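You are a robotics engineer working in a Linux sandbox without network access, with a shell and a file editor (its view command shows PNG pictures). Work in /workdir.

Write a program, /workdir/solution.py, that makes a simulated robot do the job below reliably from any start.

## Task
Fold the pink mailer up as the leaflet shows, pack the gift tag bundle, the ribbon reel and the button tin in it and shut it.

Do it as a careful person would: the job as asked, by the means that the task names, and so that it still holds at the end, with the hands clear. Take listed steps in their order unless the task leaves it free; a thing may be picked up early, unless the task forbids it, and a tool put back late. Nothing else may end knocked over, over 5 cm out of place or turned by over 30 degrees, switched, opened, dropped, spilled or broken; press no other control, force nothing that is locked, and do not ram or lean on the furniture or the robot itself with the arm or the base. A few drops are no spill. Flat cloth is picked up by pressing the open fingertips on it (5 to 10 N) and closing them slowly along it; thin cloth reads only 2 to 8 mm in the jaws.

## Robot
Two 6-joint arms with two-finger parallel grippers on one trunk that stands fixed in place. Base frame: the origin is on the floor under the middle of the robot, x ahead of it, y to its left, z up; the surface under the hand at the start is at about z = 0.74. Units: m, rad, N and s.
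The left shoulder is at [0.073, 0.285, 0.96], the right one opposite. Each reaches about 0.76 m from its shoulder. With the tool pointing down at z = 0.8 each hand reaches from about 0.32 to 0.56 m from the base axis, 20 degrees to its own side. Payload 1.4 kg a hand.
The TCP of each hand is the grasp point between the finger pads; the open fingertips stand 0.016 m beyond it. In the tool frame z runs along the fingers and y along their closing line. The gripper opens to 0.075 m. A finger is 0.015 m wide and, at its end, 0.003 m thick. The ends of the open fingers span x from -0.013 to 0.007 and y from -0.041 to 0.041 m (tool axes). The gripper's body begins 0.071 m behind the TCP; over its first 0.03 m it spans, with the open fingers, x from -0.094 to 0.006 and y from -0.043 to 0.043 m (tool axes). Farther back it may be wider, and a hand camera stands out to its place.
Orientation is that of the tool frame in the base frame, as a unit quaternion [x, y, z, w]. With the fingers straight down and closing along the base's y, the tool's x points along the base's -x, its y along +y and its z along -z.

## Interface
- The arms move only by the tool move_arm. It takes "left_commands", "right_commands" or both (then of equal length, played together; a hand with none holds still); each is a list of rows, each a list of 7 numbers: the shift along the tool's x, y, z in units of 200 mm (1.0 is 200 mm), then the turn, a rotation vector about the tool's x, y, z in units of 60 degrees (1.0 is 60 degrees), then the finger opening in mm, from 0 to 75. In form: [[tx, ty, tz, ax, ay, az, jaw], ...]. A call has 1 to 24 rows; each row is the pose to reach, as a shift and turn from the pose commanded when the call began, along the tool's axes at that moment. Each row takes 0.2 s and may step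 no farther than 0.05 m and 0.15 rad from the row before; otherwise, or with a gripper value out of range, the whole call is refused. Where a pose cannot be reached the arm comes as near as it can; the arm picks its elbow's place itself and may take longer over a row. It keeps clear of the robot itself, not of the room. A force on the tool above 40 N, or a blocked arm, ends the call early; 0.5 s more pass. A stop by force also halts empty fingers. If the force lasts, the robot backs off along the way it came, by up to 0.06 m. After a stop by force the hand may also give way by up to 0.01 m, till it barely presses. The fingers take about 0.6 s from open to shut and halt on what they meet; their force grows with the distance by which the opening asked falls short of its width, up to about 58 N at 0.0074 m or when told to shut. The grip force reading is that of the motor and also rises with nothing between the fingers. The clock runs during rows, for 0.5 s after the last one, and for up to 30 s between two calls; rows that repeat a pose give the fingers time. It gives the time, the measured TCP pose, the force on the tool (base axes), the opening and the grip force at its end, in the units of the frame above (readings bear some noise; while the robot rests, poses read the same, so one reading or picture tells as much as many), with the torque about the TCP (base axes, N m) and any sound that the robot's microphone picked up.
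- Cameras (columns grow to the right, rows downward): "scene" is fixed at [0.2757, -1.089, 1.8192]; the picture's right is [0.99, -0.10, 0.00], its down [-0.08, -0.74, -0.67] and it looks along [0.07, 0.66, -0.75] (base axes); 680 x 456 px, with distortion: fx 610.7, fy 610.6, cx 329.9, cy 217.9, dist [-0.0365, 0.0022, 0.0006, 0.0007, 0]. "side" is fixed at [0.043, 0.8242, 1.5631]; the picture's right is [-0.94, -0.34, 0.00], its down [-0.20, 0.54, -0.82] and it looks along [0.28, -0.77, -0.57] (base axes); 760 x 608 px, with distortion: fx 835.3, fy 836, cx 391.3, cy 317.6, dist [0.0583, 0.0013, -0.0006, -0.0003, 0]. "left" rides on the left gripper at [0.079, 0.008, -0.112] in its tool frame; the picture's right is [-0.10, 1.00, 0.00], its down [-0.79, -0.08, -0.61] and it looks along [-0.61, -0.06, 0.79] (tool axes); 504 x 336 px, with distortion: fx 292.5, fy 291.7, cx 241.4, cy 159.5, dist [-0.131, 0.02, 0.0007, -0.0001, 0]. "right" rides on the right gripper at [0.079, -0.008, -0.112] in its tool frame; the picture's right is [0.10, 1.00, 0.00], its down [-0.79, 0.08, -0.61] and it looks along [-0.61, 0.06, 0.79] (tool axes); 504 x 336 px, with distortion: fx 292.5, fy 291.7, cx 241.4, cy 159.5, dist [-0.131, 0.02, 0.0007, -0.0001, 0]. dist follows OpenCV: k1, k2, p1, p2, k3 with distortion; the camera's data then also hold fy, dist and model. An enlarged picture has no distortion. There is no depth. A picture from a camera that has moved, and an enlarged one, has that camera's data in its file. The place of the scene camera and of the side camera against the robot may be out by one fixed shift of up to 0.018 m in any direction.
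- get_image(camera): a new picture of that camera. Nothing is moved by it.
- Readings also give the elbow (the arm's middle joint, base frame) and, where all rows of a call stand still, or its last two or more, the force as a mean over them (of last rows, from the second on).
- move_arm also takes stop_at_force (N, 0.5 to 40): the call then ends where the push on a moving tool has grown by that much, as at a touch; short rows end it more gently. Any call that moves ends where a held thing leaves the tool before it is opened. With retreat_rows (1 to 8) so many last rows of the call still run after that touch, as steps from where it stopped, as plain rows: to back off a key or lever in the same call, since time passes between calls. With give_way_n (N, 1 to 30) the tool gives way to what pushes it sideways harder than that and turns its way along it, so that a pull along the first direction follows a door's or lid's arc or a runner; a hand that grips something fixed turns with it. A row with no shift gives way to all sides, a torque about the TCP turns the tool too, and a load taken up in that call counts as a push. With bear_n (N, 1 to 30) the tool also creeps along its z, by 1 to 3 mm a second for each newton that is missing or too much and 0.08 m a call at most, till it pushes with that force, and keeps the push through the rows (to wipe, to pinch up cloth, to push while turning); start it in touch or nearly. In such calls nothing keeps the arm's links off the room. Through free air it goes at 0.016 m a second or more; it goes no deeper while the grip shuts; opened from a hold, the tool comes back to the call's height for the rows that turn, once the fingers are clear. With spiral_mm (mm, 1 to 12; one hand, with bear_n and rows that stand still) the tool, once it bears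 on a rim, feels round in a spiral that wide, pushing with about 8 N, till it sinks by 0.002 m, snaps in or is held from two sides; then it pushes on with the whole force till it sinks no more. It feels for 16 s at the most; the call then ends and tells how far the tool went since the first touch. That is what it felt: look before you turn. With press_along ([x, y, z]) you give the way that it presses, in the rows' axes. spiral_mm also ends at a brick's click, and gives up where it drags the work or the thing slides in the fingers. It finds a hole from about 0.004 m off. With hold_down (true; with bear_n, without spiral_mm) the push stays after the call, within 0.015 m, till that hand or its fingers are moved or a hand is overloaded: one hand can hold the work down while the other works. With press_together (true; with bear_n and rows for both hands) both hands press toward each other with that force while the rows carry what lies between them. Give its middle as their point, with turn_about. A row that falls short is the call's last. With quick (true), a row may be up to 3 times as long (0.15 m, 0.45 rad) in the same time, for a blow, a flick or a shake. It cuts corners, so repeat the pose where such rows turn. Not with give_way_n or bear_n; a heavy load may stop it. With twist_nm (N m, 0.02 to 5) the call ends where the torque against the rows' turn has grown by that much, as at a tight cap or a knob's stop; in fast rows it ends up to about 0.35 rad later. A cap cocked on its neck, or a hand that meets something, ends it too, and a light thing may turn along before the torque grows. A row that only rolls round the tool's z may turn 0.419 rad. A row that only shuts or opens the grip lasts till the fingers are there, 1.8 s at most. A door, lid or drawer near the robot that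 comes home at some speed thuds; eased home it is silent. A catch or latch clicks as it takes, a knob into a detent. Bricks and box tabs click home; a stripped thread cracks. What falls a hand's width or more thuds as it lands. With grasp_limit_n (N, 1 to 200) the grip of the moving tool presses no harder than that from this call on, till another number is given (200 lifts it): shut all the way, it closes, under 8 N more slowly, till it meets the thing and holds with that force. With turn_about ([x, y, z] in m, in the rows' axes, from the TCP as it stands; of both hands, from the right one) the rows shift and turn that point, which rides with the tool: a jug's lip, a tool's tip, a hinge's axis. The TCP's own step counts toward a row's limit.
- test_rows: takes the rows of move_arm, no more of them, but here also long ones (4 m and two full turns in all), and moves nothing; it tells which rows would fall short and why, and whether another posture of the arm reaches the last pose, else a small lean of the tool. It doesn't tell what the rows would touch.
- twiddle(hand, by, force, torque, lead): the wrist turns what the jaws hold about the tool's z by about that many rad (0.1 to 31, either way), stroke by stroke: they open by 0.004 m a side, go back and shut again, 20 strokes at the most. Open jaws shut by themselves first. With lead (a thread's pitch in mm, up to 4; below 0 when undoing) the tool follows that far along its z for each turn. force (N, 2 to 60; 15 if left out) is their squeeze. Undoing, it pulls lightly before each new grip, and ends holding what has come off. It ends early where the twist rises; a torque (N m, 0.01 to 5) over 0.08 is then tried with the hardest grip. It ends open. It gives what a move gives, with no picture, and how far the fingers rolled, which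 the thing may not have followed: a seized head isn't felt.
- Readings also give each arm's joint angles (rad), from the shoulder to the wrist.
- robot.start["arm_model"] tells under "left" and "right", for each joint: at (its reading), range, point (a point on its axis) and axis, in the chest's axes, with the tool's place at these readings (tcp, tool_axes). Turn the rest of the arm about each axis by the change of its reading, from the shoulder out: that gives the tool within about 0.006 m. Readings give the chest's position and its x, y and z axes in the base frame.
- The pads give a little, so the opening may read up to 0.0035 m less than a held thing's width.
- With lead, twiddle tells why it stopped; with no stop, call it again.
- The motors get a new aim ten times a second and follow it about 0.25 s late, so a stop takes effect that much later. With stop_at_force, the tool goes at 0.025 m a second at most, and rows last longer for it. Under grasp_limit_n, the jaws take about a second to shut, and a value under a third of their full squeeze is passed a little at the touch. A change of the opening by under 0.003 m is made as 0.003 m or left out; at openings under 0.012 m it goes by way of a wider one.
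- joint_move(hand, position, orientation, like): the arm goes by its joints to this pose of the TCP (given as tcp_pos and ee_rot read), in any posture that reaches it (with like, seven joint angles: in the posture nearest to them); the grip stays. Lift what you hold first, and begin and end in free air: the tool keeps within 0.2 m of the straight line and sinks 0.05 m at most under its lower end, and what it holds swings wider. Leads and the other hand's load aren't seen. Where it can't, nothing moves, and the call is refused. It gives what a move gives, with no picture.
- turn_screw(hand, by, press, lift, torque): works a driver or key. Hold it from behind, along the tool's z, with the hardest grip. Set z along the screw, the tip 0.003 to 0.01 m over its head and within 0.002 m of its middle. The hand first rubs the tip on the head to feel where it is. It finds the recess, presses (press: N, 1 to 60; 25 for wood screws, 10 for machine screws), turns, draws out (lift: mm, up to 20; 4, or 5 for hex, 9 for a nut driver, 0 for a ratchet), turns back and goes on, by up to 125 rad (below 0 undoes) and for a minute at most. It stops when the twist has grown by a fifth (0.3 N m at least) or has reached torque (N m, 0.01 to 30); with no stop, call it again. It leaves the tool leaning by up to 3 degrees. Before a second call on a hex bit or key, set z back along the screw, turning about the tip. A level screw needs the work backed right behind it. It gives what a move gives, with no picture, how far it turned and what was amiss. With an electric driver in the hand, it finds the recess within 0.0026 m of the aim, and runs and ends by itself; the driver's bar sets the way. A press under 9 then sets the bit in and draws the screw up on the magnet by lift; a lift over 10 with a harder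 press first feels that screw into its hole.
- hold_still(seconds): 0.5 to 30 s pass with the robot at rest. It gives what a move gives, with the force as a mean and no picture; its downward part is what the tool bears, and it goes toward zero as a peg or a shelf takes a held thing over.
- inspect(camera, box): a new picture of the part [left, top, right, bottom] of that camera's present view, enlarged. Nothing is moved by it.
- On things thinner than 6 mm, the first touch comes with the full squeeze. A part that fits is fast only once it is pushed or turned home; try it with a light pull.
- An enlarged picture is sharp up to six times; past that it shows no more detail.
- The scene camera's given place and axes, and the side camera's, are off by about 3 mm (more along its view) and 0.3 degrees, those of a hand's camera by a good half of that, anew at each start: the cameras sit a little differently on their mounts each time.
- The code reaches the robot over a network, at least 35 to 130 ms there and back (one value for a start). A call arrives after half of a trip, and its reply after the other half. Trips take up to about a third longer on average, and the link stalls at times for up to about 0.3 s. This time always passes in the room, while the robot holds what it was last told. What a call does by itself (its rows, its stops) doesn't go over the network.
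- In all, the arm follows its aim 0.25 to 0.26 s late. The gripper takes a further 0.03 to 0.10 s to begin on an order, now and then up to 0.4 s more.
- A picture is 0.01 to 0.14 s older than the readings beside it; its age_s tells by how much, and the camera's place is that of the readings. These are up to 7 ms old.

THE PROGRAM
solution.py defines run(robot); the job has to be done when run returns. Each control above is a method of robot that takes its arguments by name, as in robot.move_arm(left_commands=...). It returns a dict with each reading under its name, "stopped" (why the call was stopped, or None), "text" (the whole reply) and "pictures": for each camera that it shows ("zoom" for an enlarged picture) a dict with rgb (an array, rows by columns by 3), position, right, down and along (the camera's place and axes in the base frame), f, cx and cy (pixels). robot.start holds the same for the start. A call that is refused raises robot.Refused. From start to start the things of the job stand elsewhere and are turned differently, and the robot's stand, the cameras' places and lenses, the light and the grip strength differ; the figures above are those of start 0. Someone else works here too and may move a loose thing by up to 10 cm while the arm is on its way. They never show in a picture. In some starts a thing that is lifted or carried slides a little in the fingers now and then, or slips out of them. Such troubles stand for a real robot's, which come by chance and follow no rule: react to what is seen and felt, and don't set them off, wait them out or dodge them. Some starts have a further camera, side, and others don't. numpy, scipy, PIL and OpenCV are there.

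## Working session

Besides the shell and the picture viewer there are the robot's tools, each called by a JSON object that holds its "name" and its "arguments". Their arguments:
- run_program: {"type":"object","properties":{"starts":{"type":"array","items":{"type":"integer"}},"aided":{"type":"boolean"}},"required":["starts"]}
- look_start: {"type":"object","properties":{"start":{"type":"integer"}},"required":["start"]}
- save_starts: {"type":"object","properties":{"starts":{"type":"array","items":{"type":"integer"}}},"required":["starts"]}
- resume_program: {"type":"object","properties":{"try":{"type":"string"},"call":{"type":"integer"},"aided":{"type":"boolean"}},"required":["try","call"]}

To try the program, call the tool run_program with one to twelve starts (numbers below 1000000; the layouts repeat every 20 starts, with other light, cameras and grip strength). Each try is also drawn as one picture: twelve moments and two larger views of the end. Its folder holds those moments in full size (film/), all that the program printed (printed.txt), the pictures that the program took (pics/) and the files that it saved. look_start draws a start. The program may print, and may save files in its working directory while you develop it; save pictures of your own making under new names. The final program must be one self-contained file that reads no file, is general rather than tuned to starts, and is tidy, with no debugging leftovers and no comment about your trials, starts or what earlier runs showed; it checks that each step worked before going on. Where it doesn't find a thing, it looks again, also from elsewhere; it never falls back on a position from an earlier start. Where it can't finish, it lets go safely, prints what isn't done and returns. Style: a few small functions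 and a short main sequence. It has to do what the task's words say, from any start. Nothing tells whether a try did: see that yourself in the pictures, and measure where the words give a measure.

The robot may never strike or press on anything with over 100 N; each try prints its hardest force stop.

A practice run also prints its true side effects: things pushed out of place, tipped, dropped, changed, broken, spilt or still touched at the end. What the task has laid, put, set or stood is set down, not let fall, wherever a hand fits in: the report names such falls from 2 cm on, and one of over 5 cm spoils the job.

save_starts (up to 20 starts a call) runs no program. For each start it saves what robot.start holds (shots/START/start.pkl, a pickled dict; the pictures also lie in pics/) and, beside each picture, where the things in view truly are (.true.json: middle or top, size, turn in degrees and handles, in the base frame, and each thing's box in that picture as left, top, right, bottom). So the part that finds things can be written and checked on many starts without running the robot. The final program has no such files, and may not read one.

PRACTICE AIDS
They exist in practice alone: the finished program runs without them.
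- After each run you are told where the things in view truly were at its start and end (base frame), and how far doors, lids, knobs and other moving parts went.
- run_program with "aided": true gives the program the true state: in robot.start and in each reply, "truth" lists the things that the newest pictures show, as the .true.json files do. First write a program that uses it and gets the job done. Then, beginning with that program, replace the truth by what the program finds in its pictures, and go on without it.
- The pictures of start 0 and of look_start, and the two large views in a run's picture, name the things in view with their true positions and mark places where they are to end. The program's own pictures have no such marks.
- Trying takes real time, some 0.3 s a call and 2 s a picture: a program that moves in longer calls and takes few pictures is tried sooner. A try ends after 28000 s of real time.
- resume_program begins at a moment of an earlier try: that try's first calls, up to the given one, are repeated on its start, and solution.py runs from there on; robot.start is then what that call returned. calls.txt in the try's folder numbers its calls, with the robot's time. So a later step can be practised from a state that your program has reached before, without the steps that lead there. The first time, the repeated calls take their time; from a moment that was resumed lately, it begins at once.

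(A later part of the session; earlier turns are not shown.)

```bash
cd /workdir; ls dev; wc -l dev/*.py | tail -80
```

```text
a1.py
a2.py
a3.py
a4.py
a5.py
a6.py
a7.py
a8.py
a9.py
b1.py
b2.py
b3.py
b4.py
b5.py
box.py
cal.py
core.py
dbg.py
e1.py
e10.py
e2.py
e3.py
e4.py
e5.py
e6.py
e7.py
e8.py
e9.py
f1.py
f2.py
f3.py
f4.py
f5.py
f6.py
f7.py
g1.py
geo.py
job.py
lib0.py
mk.sh
mont.py
off.py
plot.py
vis.py
vis0.py
   36 dev/a1.py
   29 dev/a2.py
   16 dev/a3.py
   27 dev/a4.py
   10 dev/a5.py
   11 dev/a6.py
   16 dev/a7.py
   13 dev/a8.py
   20 dev/a9.py
    9 dev/b1.py
    6 dev/b2.py
   14 dev/b3.py
   12 dev/b4.py
    6 dev/b5.py
   29 dev/box.py
  111 dev/cal.py
  287 dev/core.py
   99 dev/dbg.py
   21 dev/e1.py
   10 dev/e10.py
   20 dev/e2.py
   20 dev/e3.py
   19 dev/e4.py
   12 dev/e5.py
   22 dev/e6.py
   25 dev/e7.py
   27 dev/e8.py
   13 dev/e9.py
   22 dev/f1.py
   18 dev/f2.py
   22 dev/f3.py
   22 dev/f4.py
   24 dev/f5.py
   27 dev/f6.py
   14 dev/f7.py
   16 dev/g1.py
   48 dev/geo.py
   68 dev/job.py
   79 dev/lib0.py
   14 dev/mont.py
    4 dev/off.py
   14 dev/plot.py
  194 dev/vis.py
   48 dev/vis0.py
 1574 total
```

```bash
cd /workdir; cat dev/core.py dev/box.py
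```

```text
import numpy as np
import cv2
import pickle, time
from scipy.optimize import least_squares

np.set_printoptions(suppress=True, linewidth=170, precision=2)
X, Y, Z = np.eye(3)
SIDES = ('left', 'right')


def unit(v):
    v = np.asarray(v, float)
    return v / np.linalg.norm(v)


def expm(v):
    return cv2.Rodrigues(np.asarray(v, float))[0]


def logm(R):
    return cv2.Rodrigues(np.ascontiguousarray(R[:3, :3]))[0].ravel()


def rot(axis, deg):
    return expm(unit(axis) * np.radians(deg))


def pose(p=(0, 0, 0), R=np.eye(3)):
    T = np.eye(4)
    T[:3, :3], T[:3, 3] = R, p
    return T


def inv(T):
    return pose(-T[:3, :3].T @ T[:3, 3], T[:3, :3].T)


def app(T, p):
    return np.asarray(p, float) @ T[:3, :3].T + T[:3, 3]


def about(point, R):
    return pose(point - R @ point, R)


def nudge(x, centre=np.zeros(3)):
    return pose(x[:3]) @ about(centre, expm(x[3:6]))


def blend(A, B, s):
    return pose(A[:3, 3] + s * (B[:3, 3] - A[:3, 3]), A[:3, :3] @ expm(s * logm(inv(A) @ B)))


def gap(A, B):
    return np.linalg.norm(B[:3, 3] - A[:3, 3]), np.linalg.norm(logm(inv(A) @ B))


def spread(poses, step, turn):
    """Places along a list of poses, counted in poses, that lie at most a step and a turn apart."""
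    counts = [max(1, int(np.ceil(max(np.divide(gap(A, B), (step, turn))) - 1e-6))) for A, B in zip(poses, poses[1:])]
    return np.concatenate([i + np.arange(1, n + 1) / n for i, n in enumerate(counts)])


def between(poses, s):
    i = min(int(s), len(poses) - 2)
    return blend(poses[i], poses[i + 1], s - i)


def divide(A, targets, step, turn):
    return [between([A] + targets, s) for s in spread([A] + targets, step, turn)]


def quat_matrix(q):
    q = unit(q)
    return expm(unit(q[:3]) * 2 * np.arccos(np.clip(q[3], -1, 1)))


class Failed(Exception):
    pass


JOINTS = [0, 1, 3, 4, 5, 6]
STIFF = np.array([80., 80, 80, 10, 10, 10])
FLEX = np.array([0, 0.04, 0.06, 0.12, 0.12, 0])
BORNE = np.triu(np.ones((4, 4)))[[0, 0, 1, 2, 3, 3]] * [14.4, 9.6, 4.6, 9.3]
TIP = pose([0, 0, 0.016])
MARGIN = np.array([0.08, 0.08, 0.08, 0.15, 0.1, 0.1])


class Arm:
    def __init__(self, start, side):
        m = start['arm_model'][side]
        chest = np.array(start['chest position'])
        self.side, self.sign = side, 1 if side == 'left' else -1
        self.zero = np.array(m['at'])[JOINTS]
        self.range = np.array(m['range'])[JOINTS]
        self.points = np.array(m['point'])[JOINTS] + chest
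        self.axes = np.array([unit(m['axis'][j]) for j in JOINTS])
        self.home = pose(np.array(m['tcp']) + chest, expm(logm(np.array(m['tool_axes']).T)))
        self.offset, self.seat = np.zeros(6), np.zeros(3)
        self.mount = np.eye(4)
        self.trim = np.zeros((2, 6))
        self.jaw = 1000 * start[side + '_finger_gap']
        self.update(start)
        self.cmd, self.qc = self.read.copy(), self.q.copy()
        self.goal = self.tip()

    def update(self, reply):
        s = self.side
        self.read = pose(reply[s + '_tcp_pos'], quat_matrix(reply[s + '_ee_rot']))
        self.q = np.array(reply[s + '_joint angles'])[JOINTS]
        self.q = (self.q + self.ik(self.read, self.q, limits=False)[0]) / 2
        self.force = np.array(reply[s + '_contact_force'])
        self.width = 1000 * reply[s + '_finger_gap']

    def chain(self, q):
        T, P, A = np.eye(4), [], []
        for p, a, d in zip(self.points, self.axes, q - self.zero):
            P.append(app(T, p))
            A.append(T[:3, :3] @ a)
            T = T @ about(p, expm(a * d))
        return T @ self.home, np.array(P), np.array(A)

    def fk(self, q):
        return self.chain(q)[0]

    def ik(self, T, q, limits=True, tool=np.eye(4), offset=0):
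        """Joint angles for a pose; at a joint's end the place is kept and the turn gives."""
        w = np.array([1, 1, 1, .03, .03, .03])
        lo, hi = self.range[:, 0] + MARGIN, self.range[:, 1] - MARGIN
        for _ in range(50):
            C, P, A = self.chain(q + offset)
            C = C @ tool
            e = np.r_[T[:3, 3] - C[:3, 3], logm(T[:3, :3] @ C[:3, :3].T)] * w
            J = np.vstack([np.cross(A, C[:3, 3] - P).T, A.T]) * w[:, None]
            d = np.linalg.solve(J.T @ J + 5e-6 * np.eye(6), J.T @ e)
            if limits:
                J[:, ((q <= lo) & (d < 0)) | ((q >= hi) & (d > 0))] = 0
                d = np.linalg.solve(J.T @ J + 5e-6 * np.eye(6), J.T @ e)
            if np.abs(d).max() < 2e-4:
                break
            q = q + d * min(1, 0.3 / np.abs(d).max())
            if limits:
                q = np.clip(q, lo, hi)
        return q, (np.linalg.norm(e[:3]), np.linalg.norm(e[3:]) / w[3])

    def weight(self, q):
        """The moment of the arm's own weight on each joint."""
        T, P, A = self.chain(q)
        places = np.array([(P[1] + P[2]) / 2, (P[2] + P[3]) / 2, (P[3] + P[4]) / 2, app(T, [-.044, 0, -.11])])
        d = places - P[:, None]
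        return ((A[:, 1:2] * d[..., 0] - A[:, :1] * d[..., 1]) * BORNE).sum(1)

    def bend(self, q):
        return self.offset + FLEX * self.weight(q) / STIFF

    def true(self, q):
        return pose(self.seat) @ self.fk(q + self.bend(q))

    def tip(self, q=None):
        return self.true(self.q if q is None else q) @ TIP

    def solve(self, T, q=None):
        q = self.q if q is None else q
        for _ in range(2):
            q, error = self.ik(pose(-self.seat) @ T, q, tool=TIP, offset=self.bend(q))
        return q, error

    def lag(self, q):
        """How far each joint trails its command, going down and going up; friction grows with the weight borne."""
        width = np.array([0.38, 0.43, 0.4, 1.45, 1.2, 1.05]) + 0.125 * np.abs(self.weight(q)) * [0, 1, 1, 0, 0, 0]
        return np.radians(np.array([-width, width]) + [0, -0.12, -0.14, 0, 0, 0]) + self.trim

    def plan(self, path, push):
        """Joint commands that carry the fingertip along path despite the joints' friction."""
        out, q, at = [], self.q, self.q.copy()
        for T, F in zip(path, push):
            q, e = self.solve(T, q)
            if e[0] > 0.004 or e[1] > 0.6:
                raise Failed('%s hand cannot reach %s' % (self.side, T[:3, 3]) + ' %s %s' % (np.degrees(q), e))
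            s = np.clip((q - at) / np.radians(0.35), -1, 1)
            load = np.zeros(6)
            if F is not None:
                _, P, A = self.chain(q)
                load = (np.cross(A, T[:3, 3] - self.seat - P) @ F[:3] + (A @ F[3:] if len(F) > 3 else 0)) / STIFF * 1.12
            lag = self.lag(q)
            at = np.where(np.abs(s) == 1, q, at)
            out.append(q + lag.mean(0) + s * (lag[1] - lag[0]) / 2 + load)
        self.want, self.way = q, s
        return out


class Rig:
    def __init__(self, robot):
        self.robot = robot
        self.arms = [Arm(robot.start, s) for s in SIDES]
        self.reply = robot.start

    def play(self, commands, jaws=None, **options):
        """Sends joint commands {arm: [q, ...]} of equal length as rows."""
        arms = list(commands)
        n = len(commands[arms[0]])
        rows, last = [], {a: a.cmd for a in arms}
        for i in range(n):
            T = {a: a.fk(commands[a][i]) for a in arms}
            k = max(int(max(np.divide(gap(last[a], T[a]), (0.049, 0.147)))) + 1 for a in arms)
            rows += [{a: (blend(last[a], T[a], (j + 1) / k), jaws[a][i] if jaws and a in jaws else a.jaw) for a in arms} for j in range(k)]
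            last = T
        for i in range(0, len(rows), 24):
            part = rows[i:i + 24]
            call = {a.side + '_commands': [[*map(float, (inv(a.cmd) @ r[a][0])[:3, 3] / 0.2), *map(float, logm(inv(a.cmd) @ r[a][0]) / np.radians(60)),
                                            float(np.clip(r[a][1], 0, 75))] for r in part] for a in arms}
            self.reply = self.robot.move_arm(**call, **options)
            for a in self.arms:
                a.update(self.reply)
            for a in arms:
                a.cmd, a.jaw = part[-1][a]
                a.qc = commands[a][-1]
            short = [(k, v) for k, v in self.reply.items() if 'out of reach' in k]
            if self.reply['stopped'] or short:
                print('STOP', self.reply['stopped'], short)
                for a in arms:
                    if self.reply['stopped'] or any(k.startswith(a.side) for k, v in short):
                        a.cmd, a.qc, a.goal = a.read.copy(), a.q.copy(), a.tip()
                if short or 'stop_at_force' not in options:
                    raise Failed('a move was cut short')
                return False
        return True

    def move(self, paths, step=0.035, turn=0.12, jaw={}, push={}, free=False, wait=0, **options):
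        """Carries each arm's fingertip through its poses; jaw is an opening or one per pose, push a force on the work."""
        paths = {a: [a.goal] + (p if isinstance(p, list) else [p]) for a, p in paths.items()}
        places = {a: spread(p, step, turn) for a, p in paths.items()}
        n = max(map(len, places.values()))
        before, commands, jaws = {a: a.q for a in paths}, {}, {}
        for a, p in paths.items():
            s = np.interp(np.linspace(0, 1, n + 1)[1:], np.linspace(0, 1, len(places[a]) + 1), np.r_[0, places[a]])
            dense, F, j = [between(p, x) for x in s], push.get(a), jaw.get(a, a.jaw)
            commands[a] = a.plan(dense, [F(T) if callable(F) else F for T in dense])
            jaws[a] = list(np.interp(s, range(len(p)), [a.jaw, *j])) if np.ndim(j) else [j] * n
            commands[a] += commands[a][-1:] * wait
            jaws[a] += jaws[a][-1:] * wait
        for a, p in paths.items():
            a.goal = p[-1]
        dense = paths
        ok = self.play(commands, jaws, **options)
        if ok and free:
            for a in dense:
                for j in np.flatnonzero((np.abs(a.way) == 1) & ((a.q - before[a]) * a.way > np.radians(0.3))):
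                    k = int(a.way[j] > 0)
                    a.trim[k, j] += 0.15 * np.clip(a.qc[j] - a.q[j] - a.lag(a.q)[k, j], -0.01, 0.01)
        return ok

    def settle(self, arms, tol=0.0015, tries=3):
        for _ in range(tries):
            off = [a for a in arms if gap(a.tip(), a.goal)[0] > tol]
            if not off:
                return
            commands = {}
            for a in off:
                T, P, A = a.chain(a.q + a.offset)
                p = a.tip()[:3, 3]
                J = np.cross(A, p - a.seat - P).T
                held, lag = a.qc - a.q, a.lag(a.q)
                e = a.solve(a.goal)[0] - a.q
                w = np.where(np.abs(e) > np.radians(0.2), 1, 0.05) * np.array([1, .6, .6, 1.5, 2, 0])
                e = w * np.linalg.solve(J @ (J * w).T + 1e-5 * np.eye(3), a.goal[:3, 3] - p).dot(J)
                s = np.sign(e) * (np.abs(e) > np.radians(0.08))
                lead = np.where(s > 0, np.maximum(lag[1], held), np.minimum(lag[0], held))
                aim = np.where(s != 0, a.q + 0.75 * e + lead, a.q + 0.7 * held)
                commands[a] = [aim - 0.25 * s * np.abs(lead - held), aim]
            self.play(commands)


def project(cam, P):
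    V = (np.asarray(P, float) - cam['position']) @ np.array([cam['right'], cam['down'], cam['along']]).T
    x, y = V[..., 0] / V[..., 2], V[..., 1] / V[..., 2]
    if 'dist' in cam:
        k1, k2, p1, p2, k3 = cam['dist']
        r = x * x + y * y
        g = 1 + k1 * r + k2 * r * r + k3 * r ** 3
        x, y = x * g + 2 * p1 * x * y + p2 * (r + 2 * x * x), y * g + p1 * (r + 2 * y * y) + 2 * p2 * x * y
    return np.stack([cam['f'] * x + cam['cx'], cam.get('fy', cam['f']) * y + cam['cy']], -1)


DOWN = np.diag([-1., 1, -1])
small = nudge
def mirrored(half):
    return half + [(u, -v) for u, v in half[::-1]]


CARD = 0.003
PANELS = {
    'base': (None, (0, 0), (1, 0), mirrored([(-51.3, 93.2), (51.3, 93.2)])),
    'front': ('base', (-51.3, 0), (-1, 0), mirrored([(-94.2, 0), (-95.6, 5.3), (-99.4, 9.1), (-104.7, 10.5), (-104.7, 91), (-51.3, 91)])[:-1]),
    'back': ('base', (51.3, 0), (1, 0), mirrored([(51.3, 91), (104.7, 91)])),
    'lid': ('back', (104.7, 0), (1, 0), mirrored([(104.7, 83), (205, 83)])),
    'flap': ('lid', (204, 0), (1, 0), mirrored([(204, 78), (230, 78), (241, 75), (249, 67), (252, 56)]))}
for tag, s in (('L', 1), ('R', -1)):
    ear = [(102.2, 90), (100.5, 112.7), (86, 138), (57.3, 138), (54.3, 134.3), (54.3, 90)]
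    for name, parent, hinge, outline in (
            ('front ear', 'front', 90, [(-u, v) for u, v in ear]),
            ('back ear', 'back', 90, ear),
            ('outer', 'base', 93.2, [(-53.2, 93.2), (-53.2, 146.3), (53.2, 146.3), (53.2, 93.2)]),
            ('top', 'outer' + tag, 146.3, [(-49, 146.3), (-49, 153.3), (49, 153.3), (49, 146.3)]),
            ('inner', 'top' + tag, 153.3, [(-49, 153.3), (-46, 204.7), (46, 204.7), (49, 153.3)]),
            ('wing', 'lid', 82, [(108.7, 82), (111, 94.3), (119, 105), (133.8, 116.5), (150, 125.8), (183.5, 125.8), (198, 82)])):
        PANELS[name + tag] = (parent, (0, s * hinge), (0, s), [(u, s * v) for u, v in outline])


def frames(angles):
    """Where each panel's flat coordinates lie in the base panel's frame, for these hinge angles (degrees)."""
    F = {'base': np.eye(4)}
    for name, (parent, hinge, out, _) in list(PANELS.items())[1:]:
        F[name] = F[parent] @ about(np.r_[hinge, 1.5] / 1000, rot(np.cross([*out, 0], Z), angles.get(name, 0)))
    return F
```

```bash
cd /workdir; cat dev/job.py dev/dbg.py dev/g1.py; cat dev/mk.sh
```

```text
def turned(arm, yaw=0, ahead=0, inward=0):
    """Fingers down, the wide side turned by yaw from ahead to the other arm, then pointing ahead and to the other arm."""
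    return rot(-Y, ahead) @ rot(X, -arm.sign * inward) @ rot(Z, -arm.sign * yaw) @ DOWN


def cs(deg):
    return np.cos(np.radians(deg)), np.sin(np.radians(deg))


class Job:
    """The mailer's place and folds, and the moves on it. Places are in mm in the mailer's frame, v toward the arm's own side."""

    def at(self, arm, p, yaw=0, ahead=0, inward=0, finger=0):
        """The tool pose that has the fingertips' middle, or a point so many mm along the jaws from it, at p."""
        mirror = np.array([1, arm.sign, 1]) / 1000
        return self.B @ pose(mirror * p, turned(arm, yaw, ahead, inward)) @ pose(-mirror * Y * finger)

    def park(self, arm):
        return easy(arm, np.array([0.34, self.B[1, 3] / 2 + 0.28 * arm.sign, 0.88]), -30 * arm.sign, 10)

    def flip(self, arm, p, yaw, way, side, width, tilt):
        """Starts a fold on the flat blank: one fingertip presses at p, the other takes the panel's edge and swings it up."""
        def place(z, t, w):
            return self.at(arm, (*p, z), yaw, *np.multiply(way, t), finger=side * w / 2)

        def press(T):
            F = -18 * Z
            return np.r_[F, np.cross(T[:3, 1] * arm.sign * side * width / 2000, F)]
        rig, wide = self.rig, min(width + 7, 75)
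        rig.move({arm: place(60, -5, wide)}, jaw={arm: wide}, free=True)
        rig.move({arm: place(22, -5, wide)}, free=True)
        self.look([arm])
        rig.move({arm: place(12, -5, wide)})
        rig.settle([arm])
        where(rig, self.B, arm, 'hover')
        rig.move({arm: place(1, -5, wide)}, step=0.006)
        rig.move({arm: place(2, -5, wide)}, push={arm: press})
        rig.move({arm: place(2, -5, width)}, push={arm: press}, jaw={arm: 0}, wait=5, grasp_limit_n=16)
        where(rig, self.B, arm, 'squeeze')
        rig.move({arm: [place(2, t, width - t / 8) for t in (-4, -3, -1, 2, 6, *range(11, tilt, 5), tilt)]}, push={arm: press}, wait=10)
        where(rig, self.B, arm, 'up')
        snap(self.eyes, self.B, 'up', arm.side)
        held = arm.width
        rig.move({arm: arm.goal}, push={arm: press}, jaw={arm: held + 8})
        rig.move({arm: [arm.goal @ pose([0, 0, -0.03]), place(70, tilt / 2, width)]}, step=0.02)
        return held > width - 22

    def hold(self, arm, p, yaw=30, ahead=10, inward=30, force=9):
        """Pins the mailer to the table with the shut fingertips."""
        def place(z):
            return self.at(arm, (*p, z), yaw, ahead, inward)
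        self.rig.move({arm: [place(80), place(20)]}, jaw={arm: 0}, free=True, grasp_limit_n=200)
        self.rig.move({arm: place(4)}, step=0.006)
        self.rig.move({arm: place(4)}, push={arm: -force * Z})
        where(self.rig, self.B, arm, 'hold')

    def fold_front(self, arm, angle):
        def place(u, z):
            return self.at(arm, (u, 35, z), 90, 20, 20)
        rig = self.rig
        rig.move({arm: [place(-125, 70), place(-116, 9)]}, jaw={arm: 0}, free=True, step=0.025, grasp_limit_n=200)
        arc = [place(-51.3 - 38 * cs(a)[0] - 5 * cs(a)[1], 1.5 + 38 * cs(a)[1] - 5 * cs(a)[0]) for a in np.linspace(50, angle, 8)]
        rig.move({arm: [place(-98, 12)] + arc}, step=0.012)
        rig.settle([arm])
        where(rig, self.B, arm, 'pushed')
        snap(self.eyes, self.B, 'pushed', arm.side)
        rig.robot.hold_still(seconds=3)
        rig.move({arm: arc[:3:-1] + [place(-58, 50), place(-58, 90)]}, step=0.02)
from scipy.optimize import least_squares
def hand(p,yaw=0,lean=0,toward=0):
    """box-frame tip pose (mm). yaw: turn about the vertical; then the tool leans so it points 'toward' (deg azimuth) by lean."""
    d=rot(Z,toward)@X
    return pose(np.array(p,float)/1000,rot(np.cross(d,Z),lean)@rot(Z,yaw)@DOWN)
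def truth_box(r):
    m=[t for t in r['truth'] if t['name']=='pink mailer']
    return pose([*m[0]['centre'][:2],0.74],rot(Z,m[0]['yaw']+90)) if m else None
def short(n): return ''.join(w[0].upper() if w in('left','right') else w[:2] for w in n.split()[2:] if w not in('wall',))
def angles(r): return {short(t['name']):t['now'] for t in r['truth'] if 'now' in t and 'mailer' in t['name']}
T0=[]
def tell(r,label):
    s=''
    if 'truth' in r:
        m=[t for t in r['truth'] if t['name']=='pink mailer']
        if m: s='box %s tilt %s z %.0f '%(bp(truth_box(r)),m[0]['tilt'],m[0]['centre'][2]*1e3-740)
        s+=' '.join('%s=%.0f'%kv for kv in sorted(angles(r).items()) if abs(kv[1])>0.6)
    print('[%s]'%label,s)
def snap(eyes,B,label='',cam='side',box=((-.11,.2),(-.2,.2),(0,.12))):
    if cam in SIDES: c=eyes.hand(eyes.rig.arms[SIDES.index(cam)])
    else: c=eyes.zoom(cam,app(B,[[a,b,z] for a in box[0] for b in box[1] for z in box[2]]))
    tell(eyes.last,label);return c
def where(rig,B,a,label='',at=(0,0,0)):
    print('  ',label,a.side[0],'tip',(app(inv(B)@a.tip(),np.array(at)/1000)*1000).round(1),'err',(B[:3,:3].T@(a.tip()-a.goal)[:3,3]*1000).round(1),'F',(B[:3,:3].T@a.force).round(1),'w%.1f'%a.width)
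import os,copy
class Count:
    def __init__(s,robot,n=0): s.r=robot;s.n=n;s.start=robot.start;s.Refused=robot.Refused
    def __getattr__(s,k):
        f=getattr(s.r,k)
        def g(**kw):
            s.n+=1;return f(**kw)
        return g
import io
class _P(pickle.Pickler):
    def persistent_id(s,o):
        if isinstance(o,Count): return 'robot'
        if isinstance(o,type) and o.__name__ in('Arm','Rig','Eyes','Job'): return o.__name__
    def reducer_override(s,o):
        if type(o).__name__ in('Arm','Rig','Eyes','Job'): return object.__new__,(type(o),),o.__dict__
        return NotImplemented
def save(rig,name,**kw):
    with open('/workdir/ck/%s.pkl'%name,'wb') as f: _P(f).dump((rig,rig.robot.n,kw))
    print('CHECKPOINT',name,'call',rig.robot.n)
def load(robot,name):
    c=Count(robot)
    class U(pickle.Unpickler):
        def persistent_load(s,k): return c if k=='robot' else globals()[k]
    rig,c.n,kw=U(open('/workdir/ck/%s.pkl'%name,'rb')).load()
    return rig,kw

def tilt(yaw,lu,lv):
    """turned by yaw about the vertical, then pointing lv deg toward +v and lu deg toward +u"""
    return rot(-Y,lu)@rot(X,lv)@rot(Z,yaw)@DOWN
def put(p,R,at=(0,0,0)):
    return pose(np.array(p,float)/1000,R)@pose(-np.array(at,float)/1000)
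def draw(cam,B,ang,scale=1):
    im=cv2.resize(cam['rgb'][...,::-1],None,fx=scale,fy=scale).copy();m=match_edges(cam,B,ang,0.002)
    if m:
        for u,d,f in zip((project(cam,m[1])+.5)*scale-.5,m[3],m[4]): cv2.circle(im,(int(u[0]*8),int(u[1]*8)),9,(0,255,0) if f and abs(d)<.0012 else (255,0,0),-1,cv2.LINE_AA,3)
    return im
def true_blank(s):
    import json,glob
    for f in glob.glob('/workdir/shots/%d/pics/*.true.json'%s):
        d=json.load(open(f));B=truth_box({'truth':d if isinstance(d,list) else d.get('things',d)})
        if B is not None: return B
def bp(B): return '(%.1f %.1f %.1f)'%(B[0,3]*1e3,B[1,3]*1e3,np.degrees(logm(B)[2]))
def flipR(out,s,lean,tl):
    out=np.array([*out,0.]);y=s*out;z=-Z;R0=np.c_[np.cross(y,z),y,z]
    return rot(np.cross(out,Z),tl)@rot(out,lean)@R0
def force_at(F,at):
    return lambda T:np.r_[F,np.cross(T[:3,:3]@np.array(at,float)/1000,F)]
def locate(eyes,B,ang,loose,arms,slack=(.02,.1),reaches=(0.03,0.02,0.012,0.008,0.005,0.003,0.002),label=''):
    cams=[eyes.hand(a) for a in arms]
    B,ang,sh,info,share=fit_mailer(cams,B,ang,loose,slack,reaches)
    print('   fit',bp(B),{k:round(ang[k],1) for k in loose},np.sum([(0,1),*share.values()],0));tell(eyes.last,label)
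    return B,ang
def resync(rig,robot,n):
    rig.robot.n=n
    for a in rig.arms:
        a.update(robot.start);a.cmd,a.qc,a.goal=a.read.copy(),a.q.copy(),a.tip();a.jaw=a.width
def tbox(eyes,B,Bt0):
    """the true box, in the gauge in which Bt0 is B"""
    T=truth_box(eyes.last);return pose((B-Bt0)[:3,3])@T if T is not None else B
KEY={'fr':'front','ba':'back','li':'lid','tufl':'flap'}
for t in'LR': KEY.update({t+'frea':'front ear'+t,t+'baea':'back ear'+t,t+'ou':'outer'+t,t+'to':'top'+t,t+'in':'inner'+t,t+'liwi':'wing'+t})
def true_angles(r): return {KEY.get(k,k):v for k,v in angles(r).items()}
def tipfix(arm,shift,B): return (B[:3,:3].T@(shift@arm.tip()-arm.tip())[:3,3]*1000).round(1)
def aided_look(self,arms,*a,**k):
    cams=[];Bt=None
    for arm in arms:
        cams.append(self.eyes.hand(arm,(0.003,0.01)));r=self.eyes.last;self.angles.update(true_angles(r));Bt=truth_box(r) if truth_box(r) is not None else Bt
    prior=self.B
    B0=self.gauge@Bt
    B,_,sh,info,share=fit_mailer(cams,B0,self.angles,{},(.005,.02),(0.012,0.008,0.005,0.003,0.002))
    tell(r,'look');print('     fit-true',bp(inv(B0)@B),'moved',bp(inv(prior)@B),'tipfix',[tipfix(a,s,B).tolist() for a,s in zip(arms,sh)],np.sum([(0,1),*share.values()],0))
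    self.B=B
    with open('look%03d.pkl'%self.rig.robot.n,'wb') as f: pickle.dump(dict(cams=[{k:v for k,v in c.items() if k!='red'} for c in cams],prior=prior,B=B,B0=B0,angles=dict(self.angles)),f)
def keep(job,name): save(job.rig,name,job=job)
def take(robot,name): return load(robot,name)[1]['job']
Job.look=aided_look
def run(robot):
    rig,kw=load(robot,'o0');L,R=rig.arms
    job=Job();job.rig,job.eyes,job.B,job.angles=rig,kw['eyes'],kw['B'],{}
    job.gauge=pose([-.0127,.0003,0])
    rig.move({L:job.park(L)},free=True)
    print(job.flip(R,(-36,40),90,(-1,0),1,68,30))
    print(job.flip(R,(-15,137),0,(0,-1),-1,68,36))
    rig.move({R:job.park(R)},free=True)
    print(job.flip(L,(-15,137),0,(0,-1),-1,68,36))
    rig.move({L:job.park(L)},free=True)
    job.look([L,R])
    keep(job,'g1')
    print(job.flip(R,(35,106),90,(1,0),-1,66,52))
    job.look([L,R])
    keep(job,'g2')
#!/bin/bash
cd /workdir/dev; cat core.py box.py vis.py cal.py job.py dbg.py "$@" > /workdir/solution.py
```

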